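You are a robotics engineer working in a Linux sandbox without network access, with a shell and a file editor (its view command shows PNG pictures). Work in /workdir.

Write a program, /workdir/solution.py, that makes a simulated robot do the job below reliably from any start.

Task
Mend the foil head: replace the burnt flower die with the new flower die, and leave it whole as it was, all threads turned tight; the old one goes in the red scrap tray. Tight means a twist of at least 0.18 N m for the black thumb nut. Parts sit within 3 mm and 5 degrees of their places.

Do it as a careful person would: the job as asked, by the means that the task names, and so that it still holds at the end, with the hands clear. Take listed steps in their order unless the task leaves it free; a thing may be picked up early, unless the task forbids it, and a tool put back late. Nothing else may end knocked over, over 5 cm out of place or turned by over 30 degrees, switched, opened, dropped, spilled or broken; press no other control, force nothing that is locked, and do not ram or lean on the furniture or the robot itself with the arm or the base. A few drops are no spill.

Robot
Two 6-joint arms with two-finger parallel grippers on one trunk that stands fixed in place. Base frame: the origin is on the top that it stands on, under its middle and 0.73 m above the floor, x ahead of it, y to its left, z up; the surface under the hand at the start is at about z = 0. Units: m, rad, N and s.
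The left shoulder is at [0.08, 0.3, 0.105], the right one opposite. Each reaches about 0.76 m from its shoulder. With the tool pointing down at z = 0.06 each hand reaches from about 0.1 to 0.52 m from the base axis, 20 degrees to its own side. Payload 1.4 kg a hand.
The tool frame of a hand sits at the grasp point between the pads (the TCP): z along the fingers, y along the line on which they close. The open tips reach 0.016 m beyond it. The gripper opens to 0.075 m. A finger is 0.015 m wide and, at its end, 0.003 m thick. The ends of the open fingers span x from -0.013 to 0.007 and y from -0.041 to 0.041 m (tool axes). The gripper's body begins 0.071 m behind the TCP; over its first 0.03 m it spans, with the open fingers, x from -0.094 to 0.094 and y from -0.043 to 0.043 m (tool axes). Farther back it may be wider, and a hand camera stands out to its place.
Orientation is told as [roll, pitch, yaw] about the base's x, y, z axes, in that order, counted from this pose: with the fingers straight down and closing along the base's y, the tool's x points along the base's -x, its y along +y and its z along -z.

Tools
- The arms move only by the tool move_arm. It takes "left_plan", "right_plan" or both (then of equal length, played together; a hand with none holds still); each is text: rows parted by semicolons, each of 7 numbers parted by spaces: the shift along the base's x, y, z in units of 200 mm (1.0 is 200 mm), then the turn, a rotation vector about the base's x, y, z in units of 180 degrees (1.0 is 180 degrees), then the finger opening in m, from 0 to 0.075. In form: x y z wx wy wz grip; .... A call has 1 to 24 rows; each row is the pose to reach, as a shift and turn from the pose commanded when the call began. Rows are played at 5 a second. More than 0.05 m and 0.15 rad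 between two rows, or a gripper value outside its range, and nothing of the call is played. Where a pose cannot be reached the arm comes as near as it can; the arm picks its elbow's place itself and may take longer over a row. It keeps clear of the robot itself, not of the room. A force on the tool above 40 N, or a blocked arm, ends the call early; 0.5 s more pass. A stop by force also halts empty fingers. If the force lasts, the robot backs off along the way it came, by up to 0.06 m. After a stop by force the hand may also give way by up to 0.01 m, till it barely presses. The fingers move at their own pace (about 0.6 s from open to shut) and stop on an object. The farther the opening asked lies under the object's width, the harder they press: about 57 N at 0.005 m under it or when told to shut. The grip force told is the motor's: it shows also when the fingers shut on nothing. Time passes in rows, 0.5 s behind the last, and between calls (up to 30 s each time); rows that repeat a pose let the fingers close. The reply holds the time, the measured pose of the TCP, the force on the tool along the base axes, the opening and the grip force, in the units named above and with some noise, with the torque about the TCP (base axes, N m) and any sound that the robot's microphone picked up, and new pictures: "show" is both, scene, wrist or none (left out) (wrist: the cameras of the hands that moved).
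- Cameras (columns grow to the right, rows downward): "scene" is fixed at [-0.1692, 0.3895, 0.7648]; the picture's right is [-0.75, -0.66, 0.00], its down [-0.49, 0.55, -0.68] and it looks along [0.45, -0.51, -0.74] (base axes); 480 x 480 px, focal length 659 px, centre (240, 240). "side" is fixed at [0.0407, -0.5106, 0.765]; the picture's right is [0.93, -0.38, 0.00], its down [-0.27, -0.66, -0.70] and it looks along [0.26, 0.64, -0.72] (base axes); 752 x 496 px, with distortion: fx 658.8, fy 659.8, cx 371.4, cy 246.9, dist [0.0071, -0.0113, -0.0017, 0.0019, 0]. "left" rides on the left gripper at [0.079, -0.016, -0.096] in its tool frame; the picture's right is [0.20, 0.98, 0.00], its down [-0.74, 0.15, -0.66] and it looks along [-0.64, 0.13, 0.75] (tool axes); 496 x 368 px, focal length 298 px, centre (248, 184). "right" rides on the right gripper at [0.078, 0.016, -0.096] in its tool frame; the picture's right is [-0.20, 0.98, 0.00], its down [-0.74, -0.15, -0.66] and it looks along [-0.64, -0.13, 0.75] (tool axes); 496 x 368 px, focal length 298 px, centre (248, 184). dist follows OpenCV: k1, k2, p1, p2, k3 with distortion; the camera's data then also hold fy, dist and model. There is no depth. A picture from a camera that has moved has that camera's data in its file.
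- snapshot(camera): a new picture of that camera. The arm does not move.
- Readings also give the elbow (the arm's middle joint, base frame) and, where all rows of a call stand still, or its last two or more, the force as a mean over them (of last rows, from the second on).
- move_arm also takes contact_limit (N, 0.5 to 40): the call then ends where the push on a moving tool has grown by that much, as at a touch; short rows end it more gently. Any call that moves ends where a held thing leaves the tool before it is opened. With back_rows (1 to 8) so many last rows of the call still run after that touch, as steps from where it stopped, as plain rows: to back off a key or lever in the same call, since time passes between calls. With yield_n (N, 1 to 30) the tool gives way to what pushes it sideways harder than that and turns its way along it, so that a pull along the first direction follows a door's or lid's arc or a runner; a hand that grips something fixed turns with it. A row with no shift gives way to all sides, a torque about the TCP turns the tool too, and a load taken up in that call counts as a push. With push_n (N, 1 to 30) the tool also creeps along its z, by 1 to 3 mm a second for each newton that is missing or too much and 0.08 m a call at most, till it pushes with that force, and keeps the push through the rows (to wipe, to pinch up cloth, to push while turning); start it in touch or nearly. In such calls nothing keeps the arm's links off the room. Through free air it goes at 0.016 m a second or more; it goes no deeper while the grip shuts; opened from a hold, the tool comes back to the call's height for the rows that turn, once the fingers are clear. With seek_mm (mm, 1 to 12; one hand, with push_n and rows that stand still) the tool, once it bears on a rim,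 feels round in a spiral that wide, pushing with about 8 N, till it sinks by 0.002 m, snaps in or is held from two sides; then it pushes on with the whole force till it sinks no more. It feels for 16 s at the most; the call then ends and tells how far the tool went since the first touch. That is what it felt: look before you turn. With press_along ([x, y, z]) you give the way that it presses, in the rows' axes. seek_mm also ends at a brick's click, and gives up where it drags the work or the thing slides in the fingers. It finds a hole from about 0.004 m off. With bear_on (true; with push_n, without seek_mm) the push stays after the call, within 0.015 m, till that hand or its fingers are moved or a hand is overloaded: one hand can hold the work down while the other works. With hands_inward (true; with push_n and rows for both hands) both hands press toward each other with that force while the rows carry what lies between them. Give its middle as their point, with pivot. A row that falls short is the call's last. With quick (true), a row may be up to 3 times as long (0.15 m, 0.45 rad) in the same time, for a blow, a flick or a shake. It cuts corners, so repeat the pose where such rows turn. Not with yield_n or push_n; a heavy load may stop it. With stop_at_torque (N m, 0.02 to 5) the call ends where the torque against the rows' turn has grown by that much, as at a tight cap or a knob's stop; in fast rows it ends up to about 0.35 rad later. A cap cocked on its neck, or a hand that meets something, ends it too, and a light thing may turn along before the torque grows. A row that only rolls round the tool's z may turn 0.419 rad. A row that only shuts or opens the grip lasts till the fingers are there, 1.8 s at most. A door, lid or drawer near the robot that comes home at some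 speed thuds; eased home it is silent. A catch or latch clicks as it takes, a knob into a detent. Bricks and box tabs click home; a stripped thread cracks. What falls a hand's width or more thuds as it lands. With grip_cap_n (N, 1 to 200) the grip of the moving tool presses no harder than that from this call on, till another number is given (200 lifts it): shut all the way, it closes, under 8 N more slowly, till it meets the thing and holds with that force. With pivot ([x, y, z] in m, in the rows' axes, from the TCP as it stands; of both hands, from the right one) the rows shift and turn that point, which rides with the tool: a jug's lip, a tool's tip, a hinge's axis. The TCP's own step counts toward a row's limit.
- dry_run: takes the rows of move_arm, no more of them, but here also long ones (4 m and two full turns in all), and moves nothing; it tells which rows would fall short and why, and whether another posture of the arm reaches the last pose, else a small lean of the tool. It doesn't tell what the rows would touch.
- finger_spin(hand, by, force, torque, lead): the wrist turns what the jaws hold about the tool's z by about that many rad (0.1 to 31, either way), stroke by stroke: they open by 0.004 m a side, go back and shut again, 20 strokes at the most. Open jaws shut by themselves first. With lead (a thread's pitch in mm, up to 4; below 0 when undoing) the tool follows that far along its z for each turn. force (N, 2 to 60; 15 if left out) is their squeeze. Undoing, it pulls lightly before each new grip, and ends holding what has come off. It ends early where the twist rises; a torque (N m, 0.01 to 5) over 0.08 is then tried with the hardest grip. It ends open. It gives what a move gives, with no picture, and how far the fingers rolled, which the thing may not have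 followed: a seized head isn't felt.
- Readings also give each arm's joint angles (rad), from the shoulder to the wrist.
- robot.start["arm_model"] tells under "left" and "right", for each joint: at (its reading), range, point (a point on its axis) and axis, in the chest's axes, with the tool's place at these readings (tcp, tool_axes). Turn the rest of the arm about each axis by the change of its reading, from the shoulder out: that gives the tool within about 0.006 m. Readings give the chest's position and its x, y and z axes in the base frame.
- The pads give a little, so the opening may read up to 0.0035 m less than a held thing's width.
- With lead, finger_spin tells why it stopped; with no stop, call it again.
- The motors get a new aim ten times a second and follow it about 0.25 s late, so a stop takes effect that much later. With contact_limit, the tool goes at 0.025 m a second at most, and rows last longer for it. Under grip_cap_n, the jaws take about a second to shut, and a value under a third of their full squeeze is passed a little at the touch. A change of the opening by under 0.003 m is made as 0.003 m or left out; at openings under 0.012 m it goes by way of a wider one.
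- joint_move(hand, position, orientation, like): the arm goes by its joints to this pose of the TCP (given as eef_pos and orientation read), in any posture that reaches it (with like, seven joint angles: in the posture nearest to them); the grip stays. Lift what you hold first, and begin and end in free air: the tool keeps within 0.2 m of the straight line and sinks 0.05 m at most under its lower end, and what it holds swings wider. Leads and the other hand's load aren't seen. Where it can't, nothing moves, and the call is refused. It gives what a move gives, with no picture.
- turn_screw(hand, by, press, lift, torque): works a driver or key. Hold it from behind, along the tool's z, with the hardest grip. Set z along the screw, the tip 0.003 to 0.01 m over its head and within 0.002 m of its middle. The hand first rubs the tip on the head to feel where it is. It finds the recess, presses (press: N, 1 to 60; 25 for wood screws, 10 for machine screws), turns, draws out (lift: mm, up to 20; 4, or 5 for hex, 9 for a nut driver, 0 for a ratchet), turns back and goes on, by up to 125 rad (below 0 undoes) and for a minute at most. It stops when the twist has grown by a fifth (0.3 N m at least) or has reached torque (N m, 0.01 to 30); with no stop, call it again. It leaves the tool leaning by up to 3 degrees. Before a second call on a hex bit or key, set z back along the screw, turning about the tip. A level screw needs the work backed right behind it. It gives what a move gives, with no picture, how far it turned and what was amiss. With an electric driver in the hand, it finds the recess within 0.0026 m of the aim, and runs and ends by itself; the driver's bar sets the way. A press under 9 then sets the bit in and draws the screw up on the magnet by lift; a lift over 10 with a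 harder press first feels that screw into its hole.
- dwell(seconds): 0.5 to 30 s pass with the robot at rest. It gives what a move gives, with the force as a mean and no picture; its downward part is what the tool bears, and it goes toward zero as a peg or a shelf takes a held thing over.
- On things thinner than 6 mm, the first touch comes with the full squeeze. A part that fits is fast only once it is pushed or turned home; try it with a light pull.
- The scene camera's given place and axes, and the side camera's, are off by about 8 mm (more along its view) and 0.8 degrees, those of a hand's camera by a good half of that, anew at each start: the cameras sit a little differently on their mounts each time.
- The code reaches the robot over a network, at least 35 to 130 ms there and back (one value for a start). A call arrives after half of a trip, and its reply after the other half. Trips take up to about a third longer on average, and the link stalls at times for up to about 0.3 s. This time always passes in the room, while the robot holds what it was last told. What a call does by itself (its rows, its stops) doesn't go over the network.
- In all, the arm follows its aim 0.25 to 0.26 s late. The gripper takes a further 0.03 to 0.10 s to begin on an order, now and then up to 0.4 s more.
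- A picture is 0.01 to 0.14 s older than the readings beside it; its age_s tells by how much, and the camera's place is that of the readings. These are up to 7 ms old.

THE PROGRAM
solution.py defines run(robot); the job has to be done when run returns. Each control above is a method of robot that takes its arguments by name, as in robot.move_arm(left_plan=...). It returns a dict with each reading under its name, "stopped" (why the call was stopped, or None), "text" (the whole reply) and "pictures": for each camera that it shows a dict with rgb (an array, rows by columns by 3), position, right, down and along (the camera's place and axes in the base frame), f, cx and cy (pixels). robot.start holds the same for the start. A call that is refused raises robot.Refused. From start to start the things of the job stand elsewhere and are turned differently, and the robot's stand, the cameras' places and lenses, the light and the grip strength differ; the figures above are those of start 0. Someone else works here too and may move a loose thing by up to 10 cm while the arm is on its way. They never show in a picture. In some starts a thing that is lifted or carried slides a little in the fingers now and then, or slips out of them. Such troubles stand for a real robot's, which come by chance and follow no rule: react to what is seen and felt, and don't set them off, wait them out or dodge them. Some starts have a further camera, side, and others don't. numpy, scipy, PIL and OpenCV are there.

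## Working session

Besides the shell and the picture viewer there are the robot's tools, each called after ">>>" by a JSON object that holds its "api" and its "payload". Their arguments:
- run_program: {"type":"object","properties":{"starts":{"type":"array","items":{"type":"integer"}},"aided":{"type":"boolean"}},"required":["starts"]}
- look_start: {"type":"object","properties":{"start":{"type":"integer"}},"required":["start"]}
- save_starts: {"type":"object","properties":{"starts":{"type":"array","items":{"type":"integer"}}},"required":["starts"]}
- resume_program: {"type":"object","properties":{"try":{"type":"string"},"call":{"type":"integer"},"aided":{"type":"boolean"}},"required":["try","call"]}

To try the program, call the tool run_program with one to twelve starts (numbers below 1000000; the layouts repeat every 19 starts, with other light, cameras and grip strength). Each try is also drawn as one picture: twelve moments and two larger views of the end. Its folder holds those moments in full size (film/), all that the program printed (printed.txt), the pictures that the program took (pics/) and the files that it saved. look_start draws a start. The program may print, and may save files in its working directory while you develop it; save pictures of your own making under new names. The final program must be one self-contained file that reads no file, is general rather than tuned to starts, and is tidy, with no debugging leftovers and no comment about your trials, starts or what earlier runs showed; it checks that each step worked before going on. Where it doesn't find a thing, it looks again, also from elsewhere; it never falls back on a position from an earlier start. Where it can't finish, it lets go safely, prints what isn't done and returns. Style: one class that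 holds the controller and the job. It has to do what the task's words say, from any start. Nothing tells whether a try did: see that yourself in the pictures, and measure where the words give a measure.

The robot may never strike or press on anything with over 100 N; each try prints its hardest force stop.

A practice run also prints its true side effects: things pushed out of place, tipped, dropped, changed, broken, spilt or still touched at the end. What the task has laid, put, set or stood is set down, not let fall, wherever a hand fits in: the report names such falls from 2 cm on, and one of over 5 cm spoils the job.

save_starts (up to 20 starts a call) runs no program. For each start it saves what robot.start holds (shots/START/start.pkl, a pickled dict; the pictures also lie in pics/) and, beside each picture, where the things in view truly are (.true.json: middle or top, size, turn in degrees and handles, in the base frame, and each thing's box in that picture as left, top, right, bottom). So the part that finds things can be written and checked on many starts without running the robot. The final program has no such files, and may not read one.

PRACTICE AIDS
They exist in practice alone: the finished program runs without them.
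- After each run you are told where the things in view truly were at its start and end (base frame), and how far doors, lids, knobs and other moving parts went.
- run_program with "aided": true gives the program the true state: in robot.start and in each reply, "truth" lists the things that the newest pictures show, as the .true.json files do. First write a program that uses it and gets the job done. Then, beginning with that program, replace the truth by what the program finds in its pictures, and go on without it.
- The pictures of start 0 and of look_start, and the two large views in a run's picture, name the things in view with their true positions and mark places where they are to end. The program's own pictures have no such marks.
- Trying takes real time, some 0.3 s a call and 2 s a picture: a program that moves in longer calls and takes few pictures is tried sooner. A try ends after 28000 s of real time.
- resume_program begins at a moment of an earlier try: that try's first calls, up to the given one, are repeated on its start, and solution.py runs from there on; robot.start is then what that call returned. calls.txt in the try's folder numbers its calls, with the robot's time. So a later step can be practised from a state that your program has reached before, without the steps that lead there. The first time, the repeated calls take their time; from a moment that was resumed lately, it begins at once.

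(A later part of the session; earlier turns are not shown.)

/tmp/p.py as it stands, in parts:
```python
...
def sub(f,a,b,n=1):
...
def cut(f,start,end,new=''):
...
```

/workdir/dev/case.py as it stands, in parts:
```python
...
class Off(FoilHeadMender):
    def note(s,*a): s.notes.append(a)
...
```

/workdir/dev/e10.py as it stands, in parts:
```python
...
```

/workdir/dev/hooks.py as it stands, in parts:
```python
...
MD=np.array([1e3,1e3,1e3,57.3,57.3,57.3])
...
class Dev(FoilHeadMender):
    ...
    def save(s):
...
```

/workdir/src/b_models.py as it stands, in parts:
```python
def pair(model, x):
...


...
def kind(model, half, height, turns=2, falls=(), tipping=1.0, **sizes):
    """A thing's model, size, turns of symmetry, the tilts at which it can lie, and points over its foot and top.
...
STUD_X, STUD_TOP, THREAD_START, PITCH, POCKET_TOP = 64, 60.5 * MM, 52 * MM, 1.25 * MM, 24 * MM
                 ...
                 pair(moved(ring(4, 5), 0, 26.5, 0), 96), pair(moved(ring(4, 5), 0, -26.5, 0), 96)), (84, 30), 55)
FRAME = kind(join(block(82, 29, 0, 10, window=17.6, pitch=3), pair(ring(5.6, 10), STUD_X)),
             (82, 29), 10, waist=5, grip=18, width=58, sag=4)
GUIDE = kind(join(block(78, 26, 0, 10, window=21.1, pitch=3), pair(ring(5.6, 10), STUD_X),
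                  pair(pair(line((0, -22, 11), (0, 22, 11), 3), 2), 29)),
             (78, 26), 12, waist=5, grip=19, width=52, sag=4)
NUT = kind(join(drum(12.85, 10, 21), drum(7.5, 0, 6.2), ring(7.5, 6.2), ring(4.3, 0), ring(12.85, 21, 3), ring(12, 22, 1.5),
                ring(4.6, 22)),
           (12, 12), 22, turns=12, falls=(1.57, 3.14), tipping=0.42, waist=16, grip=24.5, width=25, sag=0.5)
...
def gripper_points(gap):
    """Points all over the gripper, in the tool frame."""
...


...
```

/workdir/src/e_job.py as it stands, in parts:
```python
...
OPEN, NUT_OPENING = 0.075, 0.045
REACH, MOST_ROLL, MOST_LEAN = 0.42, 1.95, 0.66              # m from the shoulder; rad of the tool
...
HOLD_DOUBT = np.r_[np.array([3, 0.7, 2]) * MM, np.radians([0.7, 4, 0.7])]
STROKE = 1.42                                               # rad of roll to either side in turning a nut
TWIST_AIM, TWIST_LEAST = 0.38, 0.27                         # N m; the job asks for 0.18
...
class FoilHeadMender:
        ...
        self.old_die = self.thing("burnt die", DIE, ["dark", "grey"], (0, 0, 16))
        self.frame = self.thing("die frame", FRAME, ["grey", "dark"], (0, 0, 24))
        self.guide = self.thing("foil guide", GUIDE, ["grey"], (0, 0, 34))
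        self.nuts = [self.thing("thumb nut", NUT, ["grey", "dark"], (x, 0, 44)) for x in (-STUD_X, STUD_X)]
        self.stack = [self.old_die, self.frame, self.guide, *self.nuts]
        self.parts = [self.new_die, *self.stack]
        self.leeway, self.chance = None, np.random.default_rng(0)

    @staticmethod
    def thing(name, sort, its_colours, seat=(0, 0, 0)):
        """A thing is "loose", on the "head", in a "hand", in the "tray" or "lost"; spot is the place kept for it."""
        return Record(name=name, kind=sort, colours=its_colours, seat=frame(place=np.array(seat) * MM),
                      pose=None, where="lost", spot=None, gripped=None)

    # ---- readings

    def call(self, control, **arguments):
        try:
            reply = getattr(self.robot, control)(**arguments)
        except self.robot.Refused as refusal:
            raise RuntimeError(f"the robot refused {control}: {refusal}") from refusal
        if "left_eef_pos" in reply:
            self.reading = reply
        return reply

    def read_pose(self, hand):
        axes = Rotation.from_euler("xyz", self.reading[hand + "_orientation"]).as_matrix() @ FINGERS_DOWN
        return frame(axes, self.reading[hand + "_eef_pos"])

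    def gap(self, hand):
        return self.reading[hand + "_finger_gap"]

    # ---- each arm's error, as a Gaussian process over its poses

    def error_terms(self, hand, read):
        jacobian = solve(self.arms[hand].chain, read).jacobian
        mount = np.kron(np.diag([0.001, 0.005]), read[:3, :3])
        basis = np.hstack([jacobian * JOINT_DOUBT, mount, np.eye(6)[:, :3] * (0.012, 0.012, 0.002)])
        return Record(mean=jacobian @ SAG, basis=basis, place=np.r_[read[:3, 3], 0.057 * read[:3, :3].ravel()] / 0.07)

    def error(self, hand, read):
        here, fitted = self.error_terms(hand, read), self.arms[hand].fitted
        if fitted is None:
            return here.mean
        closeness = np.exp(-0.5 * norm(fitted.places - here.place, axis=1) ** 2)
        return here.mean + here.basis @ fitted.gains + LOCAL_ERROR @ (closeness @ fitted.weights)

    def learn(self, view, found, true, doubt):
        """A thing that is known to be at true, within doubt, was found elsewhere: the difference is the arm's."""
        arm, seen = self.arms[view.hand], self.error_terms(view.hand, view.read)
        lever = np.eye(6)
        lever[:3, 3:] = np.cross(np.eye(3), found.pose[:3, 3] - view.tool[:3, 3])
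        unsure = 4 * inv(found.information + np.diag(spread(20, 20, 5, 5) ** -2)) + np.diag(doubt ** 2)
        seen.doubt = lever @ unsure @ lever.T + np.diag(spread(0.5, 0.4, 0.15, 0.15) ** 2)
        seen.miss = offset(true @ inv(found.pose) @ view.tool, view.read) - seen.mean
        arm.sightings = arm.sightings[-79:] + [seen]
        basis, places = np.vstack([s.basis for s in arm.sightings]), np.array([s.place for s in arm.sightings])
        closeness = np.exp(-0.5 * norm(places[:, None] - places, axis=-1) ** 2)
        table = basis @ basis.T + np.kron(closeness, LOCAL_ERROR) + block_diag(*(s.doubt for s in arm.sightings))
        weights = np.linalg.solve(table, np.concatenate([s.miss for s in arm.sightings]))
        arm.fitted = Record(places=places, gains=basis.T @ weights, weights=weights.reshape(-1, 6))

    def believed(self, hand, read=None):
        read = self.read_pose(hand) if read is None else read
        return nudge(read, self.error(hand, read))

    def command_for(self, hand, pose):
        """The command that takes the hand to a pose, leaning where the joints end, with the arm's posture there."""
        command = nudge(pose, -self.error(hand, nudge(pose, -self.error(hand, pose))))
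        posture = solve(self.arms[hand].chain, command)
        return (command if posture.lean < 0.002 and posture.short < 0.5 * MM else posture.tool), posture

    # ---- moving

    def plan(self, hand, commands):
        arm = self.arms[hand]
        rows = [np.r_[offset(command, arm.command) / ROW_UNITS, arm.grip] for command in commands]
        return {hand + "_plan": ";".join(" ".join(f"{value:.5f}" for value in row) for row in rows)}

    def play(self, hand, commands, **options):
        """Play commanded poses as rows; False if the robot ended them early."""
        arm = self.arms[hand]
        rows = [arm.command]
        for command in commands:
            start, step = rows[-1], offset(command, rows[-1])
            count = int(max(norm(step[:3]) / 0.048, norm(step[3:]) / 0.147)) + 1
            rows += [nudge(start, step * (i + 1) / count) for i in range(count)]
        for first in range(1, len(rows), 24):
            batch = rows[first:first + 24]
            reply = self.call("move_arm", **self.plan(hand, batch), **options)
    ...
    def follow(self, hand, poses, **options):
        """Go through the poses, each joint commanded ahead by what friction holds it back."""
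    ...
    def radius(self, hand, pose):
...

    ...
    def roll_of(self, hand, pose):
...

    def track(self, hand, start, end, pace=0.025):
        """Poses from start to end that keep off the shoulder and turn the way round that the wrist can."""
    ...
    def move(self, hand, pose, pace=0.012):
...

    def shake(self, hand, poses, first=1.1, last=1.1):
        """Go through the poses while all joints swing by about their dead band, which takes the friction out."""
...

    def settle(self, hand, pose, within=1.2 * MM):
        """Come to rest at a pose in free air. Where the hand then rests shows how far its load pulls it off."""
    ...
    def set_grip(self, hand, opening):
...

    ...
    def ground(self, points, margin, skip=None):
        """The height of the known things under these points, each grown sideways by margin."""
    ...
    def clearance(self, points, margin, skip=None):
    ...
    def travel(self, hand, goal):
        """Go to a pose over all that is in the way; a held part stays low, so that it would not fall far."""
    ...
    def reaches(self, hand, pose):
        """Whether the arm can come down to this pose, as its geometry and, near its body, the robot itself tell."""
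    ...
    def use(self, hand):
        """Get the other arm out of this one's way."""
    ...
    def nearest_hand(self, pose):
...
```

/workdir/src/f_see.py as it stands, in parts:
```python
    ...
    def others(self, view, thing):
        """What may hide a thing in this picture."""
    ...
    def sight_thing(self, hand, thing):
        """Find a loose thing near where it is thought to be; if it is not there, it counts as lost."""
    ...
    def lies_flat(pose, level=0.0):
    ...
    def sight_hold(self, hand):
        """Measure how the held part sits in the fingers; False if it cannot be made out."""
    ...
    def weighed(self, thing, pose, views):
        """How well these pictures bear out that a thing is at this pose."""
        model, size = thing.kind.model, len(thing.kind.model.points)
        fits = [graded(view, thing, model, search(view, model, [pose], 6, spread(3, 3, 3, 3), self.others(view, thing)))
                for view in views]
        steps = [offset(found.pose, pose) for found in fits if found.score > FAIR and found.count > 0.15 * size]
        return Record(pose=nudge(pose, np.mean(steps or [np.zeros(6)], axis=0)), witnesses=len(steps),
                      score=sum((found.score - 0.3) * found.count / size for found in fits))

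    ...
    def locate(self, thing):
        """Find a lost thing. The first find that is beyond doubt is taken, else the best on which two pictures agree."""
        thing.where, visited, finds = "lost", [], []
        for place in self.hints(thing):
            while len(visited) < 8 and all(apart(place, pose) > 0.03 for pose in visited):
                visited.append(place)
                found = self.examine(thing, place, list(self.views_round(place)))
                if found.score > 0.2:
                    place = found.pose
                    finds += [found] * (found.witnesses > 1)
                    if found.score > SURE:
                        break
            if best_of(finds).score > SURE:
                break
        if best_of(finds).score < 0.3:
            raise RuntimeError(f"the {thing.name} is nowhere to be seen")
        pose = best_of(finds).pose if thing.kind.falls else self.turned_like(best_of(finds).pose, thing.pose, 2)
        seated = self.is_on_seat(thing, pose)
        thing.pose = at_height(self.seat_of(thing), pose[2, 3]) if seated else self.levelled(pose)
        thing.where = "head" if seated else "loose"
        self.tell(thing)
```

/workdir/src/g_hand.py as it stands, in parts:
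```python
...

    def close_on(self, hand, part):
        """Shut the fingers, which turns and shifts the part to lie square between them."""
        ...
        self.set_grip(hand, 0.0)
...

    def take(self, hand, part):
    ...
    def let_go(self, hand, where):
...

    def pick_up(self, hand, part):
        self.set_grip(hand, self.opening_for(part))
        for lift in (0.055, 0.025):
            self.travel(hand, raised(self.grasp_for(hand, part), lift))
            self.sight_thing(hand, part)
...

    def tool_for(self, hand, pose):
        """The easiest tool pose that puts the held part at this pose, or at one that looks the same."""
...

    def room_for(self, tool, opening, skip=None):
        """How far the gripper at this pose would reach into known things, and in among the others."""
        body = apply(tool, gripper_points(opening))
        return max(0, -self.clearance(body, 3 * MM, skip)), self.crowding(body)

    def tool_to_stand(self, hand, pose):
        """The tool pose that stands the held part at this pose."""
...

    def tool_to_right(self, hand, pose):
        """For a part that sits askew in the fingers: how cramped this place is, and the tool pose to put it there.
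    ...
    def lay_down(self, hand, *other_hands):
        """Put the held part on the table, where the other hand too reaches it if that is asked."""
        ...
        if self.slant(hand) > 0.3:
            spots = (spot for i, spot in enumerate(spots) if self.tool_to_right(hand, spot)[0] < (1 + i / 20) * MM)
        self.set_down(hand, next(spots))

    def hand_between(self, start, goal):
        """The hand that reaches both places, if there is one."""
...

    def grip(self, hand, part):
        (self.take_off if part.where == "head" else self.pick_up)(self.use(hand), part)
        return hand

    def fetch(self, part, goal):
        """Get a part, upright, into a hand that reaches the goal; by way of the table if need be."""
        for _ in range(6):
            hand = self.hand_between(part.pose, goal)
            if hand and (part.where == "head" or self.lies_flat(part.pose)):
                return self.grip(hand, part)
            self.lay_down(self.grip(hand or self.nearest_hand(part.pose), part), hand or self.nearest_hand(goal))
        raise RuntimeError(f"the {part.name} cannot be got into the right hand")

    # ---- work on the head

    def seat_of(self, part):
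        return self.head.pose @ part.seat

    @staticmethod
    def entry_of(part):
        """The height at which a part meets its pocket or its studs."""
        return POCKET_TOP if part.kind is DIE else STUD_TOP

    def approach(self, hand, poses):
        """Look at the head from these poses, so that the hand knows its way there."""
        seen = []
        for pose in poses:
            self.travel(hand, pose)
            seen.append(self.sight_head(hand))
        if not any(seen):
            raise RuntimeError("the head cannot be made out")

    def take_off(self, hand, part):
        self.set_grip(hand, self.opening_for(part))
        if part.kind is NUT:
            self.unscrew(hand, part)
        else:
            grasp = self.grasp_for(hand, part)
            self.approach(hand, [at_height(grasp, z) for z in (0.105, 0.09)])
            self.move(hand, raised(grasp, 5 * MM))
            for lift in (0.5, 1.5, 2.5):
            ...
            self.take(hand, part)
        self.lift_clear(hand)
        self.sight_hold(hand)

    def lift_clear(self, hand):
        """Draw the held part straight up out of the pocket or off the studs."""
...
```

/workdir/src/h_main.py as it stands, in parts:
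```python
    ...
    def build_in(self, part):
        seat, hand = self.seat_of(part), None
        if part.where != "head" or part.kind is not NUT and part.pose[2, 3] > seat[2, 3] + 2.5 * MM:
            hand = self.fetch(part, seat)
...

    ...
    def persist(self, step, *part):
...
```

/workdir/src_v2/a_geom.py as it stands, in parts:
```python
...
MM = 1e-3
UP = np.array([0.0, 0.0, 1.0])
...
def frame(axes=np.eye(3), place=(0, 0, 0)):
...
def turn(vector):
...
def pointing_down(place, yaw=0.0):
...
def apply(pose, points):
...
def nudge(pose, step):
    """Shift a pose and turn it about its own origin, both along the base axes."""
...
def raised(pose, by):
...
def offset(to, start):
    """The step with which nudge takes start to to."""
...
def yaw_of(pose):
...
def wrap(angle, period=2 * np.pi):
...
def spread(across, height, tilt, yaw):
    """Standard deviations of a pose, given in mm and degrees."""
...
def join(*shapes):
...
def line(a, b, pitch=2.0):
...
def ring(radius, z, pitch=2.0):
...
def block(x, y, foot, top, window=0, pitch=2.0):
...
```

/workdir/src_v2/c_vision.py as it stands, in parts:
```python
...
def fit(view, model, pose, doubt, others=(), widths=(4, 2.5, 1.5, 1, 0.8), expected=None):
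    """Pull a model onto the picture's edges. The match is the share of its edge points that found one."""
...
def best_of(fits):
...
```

```bash
cd /workdir; cat > /tmp/e.py <<'EOF'
exec(open('/workdir/dev/p.py').read())
cut('src/b_models.py','FRAME = kind(','NUT = kind(','''FRAME = kind(join(block(82, 29, 0, 10, window=17.6, pitch=3), pair(ring(5.6, 10), STUD_X)),
             (82, 29), 10, waist=5, grip=18, width=58, window=17.6, sag=4)
RIDGES = pair(pair(line((0, -22, 11), (0, 22, 11), 3), 2), 29)
GUIDE = kind(join(block(78, 26, 0, 10, window=21.1, pitch=3), pair(ring(5.6, 10), STUD_X), RIDGES),
             (78, 26), 12, waist=5, grip=19, width=52, window=21.1, sag=4)
''')
sub('src/e_job.py','pose=None, where="lost", spot=None, gripped=None)','pose=None, where="lost", spot=None, gripped=None, flipped=False)')
sub('src/f_see.py','''        return Record(pose=nudge(pose, np.mean(steps or [np.zeros(6)], axis=0)), witnesses=len(steps),
''','''        return Record(pose=nudge(pose, np.mean(steps or [np.zeros(6)], axis=0)), witnesses=len(steps), fits=fits,
''')
sub('src/f_see.py','''        thing.where = "head" if seated else "loose"
''','''        thing.where = "head" if seated else "loose"
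        if thing is self.guide:
            ridges = [fit(found.view, RIDGES, found.pose, spread(0.3, 0.3, 0.3, 0.3), widths=(1.5, 1))
                      for found in best_of(finds).fits]
            thing.flipped = sum((found.match - 0.3) * found.count for found in ridges) < 0
            self.note("ridges", [round(found.match, 2) for found in ridges])
''')
cut('src/g_hand.py','    @staticmethod\n    def opening_for','    def close_on(','''    @staticmethod
    def opening_for(part):
        return NUT_OPENING if part.kind is NUT and part.where == "head" else min(OPEN, part.kind.width + 0.03)

    def room_for(self, tool, opening, skip=None):
        """How far the gripper at this pose would reach into known things, and in among the others."""
        body = apply(tool, gripper_points(opening))
        return max(0, -self.clearance(body, 2.5 * MM, skip)), self.crowding(body)

    def grasp_for(self, hand, part):
        """Open the fingers for a part and give the tool pose to grip it from, leaning towards its axis."""
        sort, options = part.kind, []
        openings = (self.opening_for(part), sort.width + 9 * MM)
        for i, lean, tight in itertools.product(range(sort.turns), np.linspace(-MOST_LEAN, MOST_LEAN, 5), (0, 1)):
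            across, axis = part.pose[:3, :3] @ turn(UP * 2 * np.pi * i / sort.turns)[:, 1], part.pose[:3, 2]
            if abs(across[2]) > (0.75 if sort.falls else 0.45):
                continue
            down = (across * across[2] - UP) / np.sqrt(1 - across[2] ** 2)
            pitch = np.arctan2(np.cross(axis, down) @ across, -axis @ down)
            along = turn(across * lean) @ down
            place = apply(part.pose, UP * sort.waist) - along * (sort.grip - sort.waist)
            grasp = frame(np.c_[np.cross(across, along), across, along], place)
            lift, crowding = self.room_for(grasp, openings[tight], part)
            cost = (abs(self.roll_of(hand, grasp)) + 4 * abs(across[2]) + 300 * lift + 30 * crowding + 0.8 * tight
                    + 4 * (abs(lean) if abs(pitch) < 0.5 else abs(wrap(pitch - lean)))
                    + (sort.turns == 2 and part.gripped not in (None, i)))
            if crowding < 0.04 and lift < (9 if sort.falls else 6) * MM:
                options.append((cost, len(options), i, openings[tight], raised(grasp, lift)))
        for _, _, i, opening, grasp in sorted(options):
            if self.reaches(hand, grasp):
                part.gripped = i if part.where == "head" else part.gripped
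                self.set_grip(hand, opening)
                return grasp
        if part.where != "head":
            self.drag_out(hand, part)
        raise RuntimeError(f"the {part.name} lay where the {hand} hand could not grip it")

    def drag_starts(self, part, way):
        """Poses of the shut fingers behind a small part, or in a plate's window at its lower side."""
        sort, pose = part.kind, part.pose
        if sort.falls:
            behind = apply(pose, UP * sort.height / 2) - way * (sort.width / 2 + 0.013)
            return [pointing_down((*behind[:2], 0.022), np.arctan2(way[1], way[0]) + i * np.pi / 2) for i in range(4)]
        low = -np.clip(5 * pose[2, 1], -1, 1) * (sort.window - 7 * MM)
        return [pointing_down((*apply(pose, (side * (0.013 - sort.window), low, 0))[:2], 0.018),
                              yaw_of(pose) + (side < 0) * np.pi) for side in (1, -1)]

    def drag_out(self, hand, part):
        """Push or draw a part that cannot be gripped out into the open."""
        hull, options = apply(part.pose, part.kind.hull), []
        for angle, far in itertools.product(yaw_of(part.pose) + np.arange(16) * np.pi / 8, (0.05, 0.09, 0.13)):
            way = np.array([np.cos(angle), np.sin(angle), 0])
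            path = [way * length for length in np.linspace(0, far, 7)]
            blocked = [np.mean(self.ground(hull + step, 0, part) > hull[:, 2] + 5 * MM) for step in path]
            cost = (10 * (max(blocked) - blocked[0]) + 30 * self.crowding(hull + path[-1]) + 3 * far
                    + 3 * np.mean(self.ground(hull + path[-1], 0.022, part) > 0))
            for start in self.drag_starts(part, way):
                tools = [frame(start[:3, :3], start[:3, 3] + step) for step in path[::2]]
                lift, crowding = np.max([self.room_for(tool, 0, part) for tool in tools], axis=0)
                if lift < max(8 * MM, hull[:, 2].mean() - 5 * MM) and crowding < 0.035:
                    options.append((cost + 30 * (lift + crowding) + 0.1 * abs(self.roll_of(hand, start)), len(options),
                                    raised(tools[0], lift), raised(tools[-1], lift)))
        for _, _, start, end in sorted(options)[:30]:
            if self.reaches(hand, start) and self.reaches(hand, end):
                self.note("DRAG", part.name, start[:3, 3] / MM, end[:3, 3] / MM)
                self.set_grip(hand, 0.0)
                self.travel(hand, raised(start, 0.06))
                self.settle(hand, raised(start, 0.05), 2 * MM)
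                self.shake(hand, [raised(start, z) for z in np.linspace(0.045, 0, 11)])
                self.shake(hand, self.track(hand, start, end, 4 * MM), 0.7, 0.7)
                part.pose, part.where = nudge(part.pose, 0.8 * offset(end, start)), "lost"
                return

''')
cut('src/g_hand.py','    def room_for(self, tool, opening, skip=None):\n        """How far the gripper at this pose would reach into known things, and in among the others."""\n        body = apply(tool, gripper_points(opening))\n        return max(0, -self.clearance(body, 3 * MM','    def tool_to_stand(','')
cut('src/g_hand.py','    def pick_up(self','    def tool_for(','''    def pick_up(self, hand, part, off_middle=0.0):
        for lift in (0.055, 0.025):
            self.travel(hand, raised(self.grasp_for(hand, part), lift))
            self.sight_thing(hand, part)
        grasp = self.grasp_for(hand, part) @ frame(place=(off_middle, 0, 0))
        self.travel(hand, raised(grasp, 0.022))
        if self.gap(hand) < part.kind.width + 0.012:
            self.settle(hand, raised(grasp, 0.022))
        self.move(hand, raised(grasp, 5 * MM))
        self.settle(hand, raised(grasp, 3.5 * MM), 2 * MM)
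        before = part.pose
        self.sight_thing(hand, part)
        grasp[:2, 3] += part.pose[:2, 3] - before[:2, 3]
        self.shake(hand, [raised(grasp, z * MM) for z in (2, 1, 0, -1, -1)], 1.3, 0.8)
        self.note("grasp", offset(self.believed(hand), grasp) * MD)
        self.close_on(hand, part)
        self.take(hand, part)

''')
sub('src/g_hand.py','''if self.tool_to_right(hand, spot)[0] < (1 + i / 20) * MM)
''','''if self.tool_to_right(hand, spot)[0] < (1 + i / 20) * MM)
        elif part.flipped:
            spots = (spot for spot in spots if self.suits_turning(hand, spot))
''')
cut('src/g_hand.py','    def grip(self, hand, part):','    # ---- work on the head','''    def grip(self, hand, part):
        if part.where == "head":
            self.take_off(self.use(hand), part)
        else:
            self.pick_up(self.use(hand), part)
            self.move(hand, raised(self.believed(hand), 0.016))
        self.sight_hold(hand)
        return hand

    def fetch(self, part, goal):
        """Get a part, upright, into a hand that reaches the goal; by way of the table if need be."""
        for _ in range(7):
            hand, nearest = self.hand_between(part.pose, goal), self.nearest_hand(part.pose)
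            if hand and not part.flipped and (part.where == "head" or self.lies_flat(part.pose)):
                return self.grip(hand, part)
            if part.flipped and self.lies_flat(part.pose) and self.suits_turning(nearest, part.pose, 0.02):
                self.turn_over(self.use(nearest), part)
            elif part.flipped:
                self.lay_down(self.grip(nearest, part))
            else:
                self.lay_down(self.grip(hand or nearest, part), hand or self.nearest_hand(goal))
        raise RuntimeError(f"the {part.name} cannot be got into the right hand")

    # ---- turning the guide over

    @staticmethod
    def page_arc(middle, side):
        """Tool poses that raise the guide by one end while the other lies on the table, from the grasp at its middle."""
        lever = GUIDE.half[0] + END_GRIP
        return [middle @ frame(turn((0, side * min(0.8, angle), 0)),
                               (side * (lever * np.cos(angle) - GUIDE.half[0]), 0, -lever * np.sin(angle)))
                for angle in np.linspace(0, 1, 17)]

    def suits_turning(self, hand, pose, slack=0.0):
        middles = [pointing_down((*pose[:2, 3], GUIDE.grip), yaw_of(pose) + yaw) for yaw in (0, np.pi)]
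        middle = min(middles, key=lambda tool: abs(self.roll_of(hand, tool)))
        return (0.2 - slack < self.radius(hand, pose) < 0.31 + slack and abs(self.roll_of(hand, middle)) > 0.8 - 10 * slack
                and all(sum(self.room_for(tool, OPEN, self.guide)) <= slack / 3
                        for side in (1, -1) for tool in self.page_arc(middle, side)[::4]))

    def turn_over(self, hand, part):
        """Turn the guide like a page: it swings in a light grip, and a lean in a firm one takes it past upright."""
        self.pick_up(hand, part, END_GRIP)
        middle, pose = self.believed(hand) @ frame(place=(-END_GRIP, 0, 0)), part.pose
        up, down = self.page_arc(middle, 1), self.page_arc(middle, -1)[::-1]
        try:
            for poses, squeeze in ((up, 4), (self.track(hand, up[-1], down[0]) + down[:6], 200), (down[6:], 4)):
                self.play(hand, [self.arms[hand].command] * 4, grip_cap_n=squeeze)
                self.note("squeeze", self.reading[hand + "_finger_force"], self.gap(hand) / MM)
                self.follow(hand, poses)
                self.tell(part)
        finally:
            if self.arms[hand].held:
                self.let_go(hand, "lost")
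            part.pose = pose
            self.play(hand, [self.arms[hand].command], grip_cap_n=200)
        self.move(hand, raised(self.believed(hand), 0.05))
        self.locate(part)

''')
sub('src/g_hand.py','''        self.set_grip(hand, self.opening_for(part))
        if part.kind is NUT:
            self.unscrew''','''        if part.kind is NUT:
            self.unscrew''')
sub('src/g_hand.py','''        self.lift_clear(hand)
        self.sight_hold(hand)
''','''        self.lift_clear(hand)
''')
sub('src/e_job.py','STROKE = 1.42 ','END_GRIP = 0.062                                            # m from its middle at which the guide is turned over\nSTROKE = 1.42 ')
sub('src/h_main.py','''        if part.where != "head" or part.kind is not NUT and''','''        if part.where != "head" or part.flipped or part.kind is not NUT and''')
EOF
python3 /tmp/e.py; cat > dev/e15.py <<'EOF'
class Flip(Dev):
    """practice only: turns the guide over several times"""
    def tell(s,part):
        for c in s.fixed_cameras: s.call('snapshot',camera=c)
        super().tell(part)
    def mend(s):
        s.persist(s.get_ready)
        for p in (*s.nuts,s.guide): s.persist(s.lay_aside,p)
        g=s.guide
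        for k in range(3):
            g.flipped=True;h=s.nearest_hand(g.pose)
            if not s.suits_turning(h,g.pose,.02): s.lay_down(s.grip(h,g));h=s.nearest_hand(g.pose)
            s.note('STEP turn',g.pose[:3,3]*1e3,np.degrees(yaw_of(g.pose)))
            s.turn_over(s.use(h),g);s.res.append(bool(g.flipped))
def run(robot):
    d=Flip(robot);d.res=[]
    try: d.mend()
    except Exception: d.note(traceback.format_exc());print(traceback.format_exc()[-200:])
    finally: print(d.res);d.save()
EOF
./mk.sh e15
```

```text
(no output)
```

>>> {"api": "run_program", "payload": {"starts": [71,72], "aided": true}}

```text
start 71: the program ran to its end; ended at 592 s after 222 calls; force stops 0; side effects: none; picture: runs/027_start71/film.png
truly, at the start (base frame, m): new flower die middle [0.25, -0.29, 0.016], turned -31.0 degrees; black die frame middle [0.26, -0.13, 0.029], turned -90.0 degrees; silver foil guide middle [0.26, -0.13, 0.04], turned -90.0 degrees; black thumb nut middle [0.26, -0.066, 0.055], turned -90.0 degrees; black thumb nut middle [0.26, -0.194, 0.055], turned -90.0 degrees; burnt flower die middle [0.26, -0.13, 0.032], turned -90.0 degrees; scrap top [0.315, 0.071, 0.004], turned -56.0 degrees; red scrap tray middle [0.315, 0.071, 0.015], turned -56.0 degrees; foil head leaflet middle [0.564, -0.03, 0.133], turned -91.0 degrees; white mouth seal middle [0.3, -0.695, 0.006], turned 90.0 degrees
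truly, at the end (base frame, m): new flower die middle [0.25, -0.29, 0.016], turned -31.0 degrees; black die frame middle [0.26, -0.13, 0.029], turned -90.0 degrees; silver foil guide middle [0.127, -0.027, 0.006], turned -90.0 degrees; black thumb nut middle [0.386, -0.305, 0.011], turned -123.0 degrees; black thumb nut middle [0.327, -0.281, 0.011], turned -97.0 degrees; burnt flower die middle [0.26, -0.13, 0.032], turned -90.0 degrees; scrap top [0.315, 0.071, 0.004], turned -56.0 degrees; red scrap tray middle [0.315, 0.071, 0.015], turned -56.0 degrees; white mouth seal middle [0.3, -0.695, 0.006], turned 90.0 degrees; foil head leaflet middle [0.564, -0.03, 0.133], turned -91.0 degrees; orange shoulder ring middle [0.205, -0.715, 0.007], turned 90.0 degrees
part)
    ~~~~~~~~~~~~~~~~^^^^^^^^^^^^
  File "solution.py", line 1045, in sight_thing
    raise RuntimeError(f"the {thing.name} is not where it was")
RuntimeError: the foil guide is not where it was

[]

start 72: the program ran to its end; ended at 791 s after 319 calls; force stops 0; side effects: dh scrap is still touched; picture: runs/027_start72/film.png
truly, at the start (base frame, m): new flower die middle [0.136, -0.128, 0.016], turned 165.0 degrees; black die frame middle [0.31, 0.02, 0.029], turned -90.0 degrees; silver foil guide middle [0.31, 0.02, 0.04], turned -90.0 degrees; black thumb nut middle [0.31, 0.084, 0.055], turned -90.0 degrees; black thumb nut middle [0.31, -0.044, 0.055], turned -90.0 degrees; burnt flower die middle [0.31, 0.02, 0.032], turned -90.0 degrees; scrap top [0.176, 0.199, 0.004], turned -99.0 degrees; red scrap tray middle [0.176, 0.199, 0.015], turned -99.0 degrees; white mouth seal middle [0.35, -0.545, 0.006], turned 90.0 degrees; foil head leaflet middle [0.5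, -0.001, 0.133], turned -90.0 degrees; orange shoulder ring middle [0.255, -0.565, 0.007], turned 90.0 degrees; silvered glass liner middle [0.365, -0.64, 0.078], turned 90.0 degrees; black liner cushion middle [0.255, -0.655, 0.01], turned 90.0 degrees
truly, at the end (base frame, m): new flower die middle [0.136, -0.128, 0.016], turned 165.0 degrees; black die frame middle [0.31, 0.02, 0.029], turned -90.0 degrees; silver foil guide middle [0.301, 0.229, 0.006], turned 54.0 degrees; black thumb nut middle [0.383, 0.331, 0.011], turned -34.0 degrees; black thumb nut middle [0.313, -0.146, 0.011], turned -82.0 degrees; burnt flower die middle [0.31, 0.02, 0.032], turned -90.0 degrees; scrap top [0.176, 0.198, 0.004], turned -99.0 degrees; red scrap tray middle [0.176, 0.198, 0.015], turned -99.0 degrees; white mouth seal middle [0.35, -0.545, 0.006], turned 90.0 degrees; orange shoulder ring middle [0.255, -0.565, 0.007], turned 90.0 degrees; foil head leaflet middle [0.501, 0.0, 0.133], turned -90.0 degrees; silvered glass liner middle [0.365, -0.64, 0.078], turned 90.0 degrees; black liner cushion middle [0.255, -0.655, 0.01], turned 90.0 degrees
^^^^^^^^^^^^^^^^^^^^^^^^^^^^^^^^
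  File "solution.py", line 788, in settle
    raise RuntimeError(f"something is in the way of the {hand} hand")
RuntimeError: something is in the way of the left hand

[False]
```

```bash
cd /workdir && ls && wc -l src/*.py && cat dev/ev.sh && cat mk.sh && ls tries 2>/dev/null | tail -20
```

```text
dev
mk.sh
pics
runs
shots
solution.py
src
src_v1
src_v2
start0
  169 src/a_geom.py
  112 src/b_models.py
  266 src/c_vision.py
   58 src/d_kin.py
  278 src/e_job.py
  294 src/f_see.py
  458 src/g_hand.py
  111 src/h_main.py
 1746 total
#!/bin/bash
grep -E "STEP|DROP|DRAG|LANDED|RESULT|grasp_for|TROUBLE|examined|truth|  ! |Trace|Error" /workdir/runs/$1/notes.txt | grep -v "slipped out" | sed -E 's/move_arm //; s/ +/ /g' | cut -c1-${2:-130} | awk '{k=$0; sub(/^[0-9]+ /,"",k); if(k!=p) print; p=k}'
#!/bin/bash
cd /workdir && cat src/[a-h]_*.py dev/hooks.py dev/e10.py $( [ -n "$1" ] && echo dev/$1.py ) > solution.py && python3 -c "import ast;ast.parse(open('solution.py').read())"; python3 -m pyflakes solution.py 2>/dev/null | head
```

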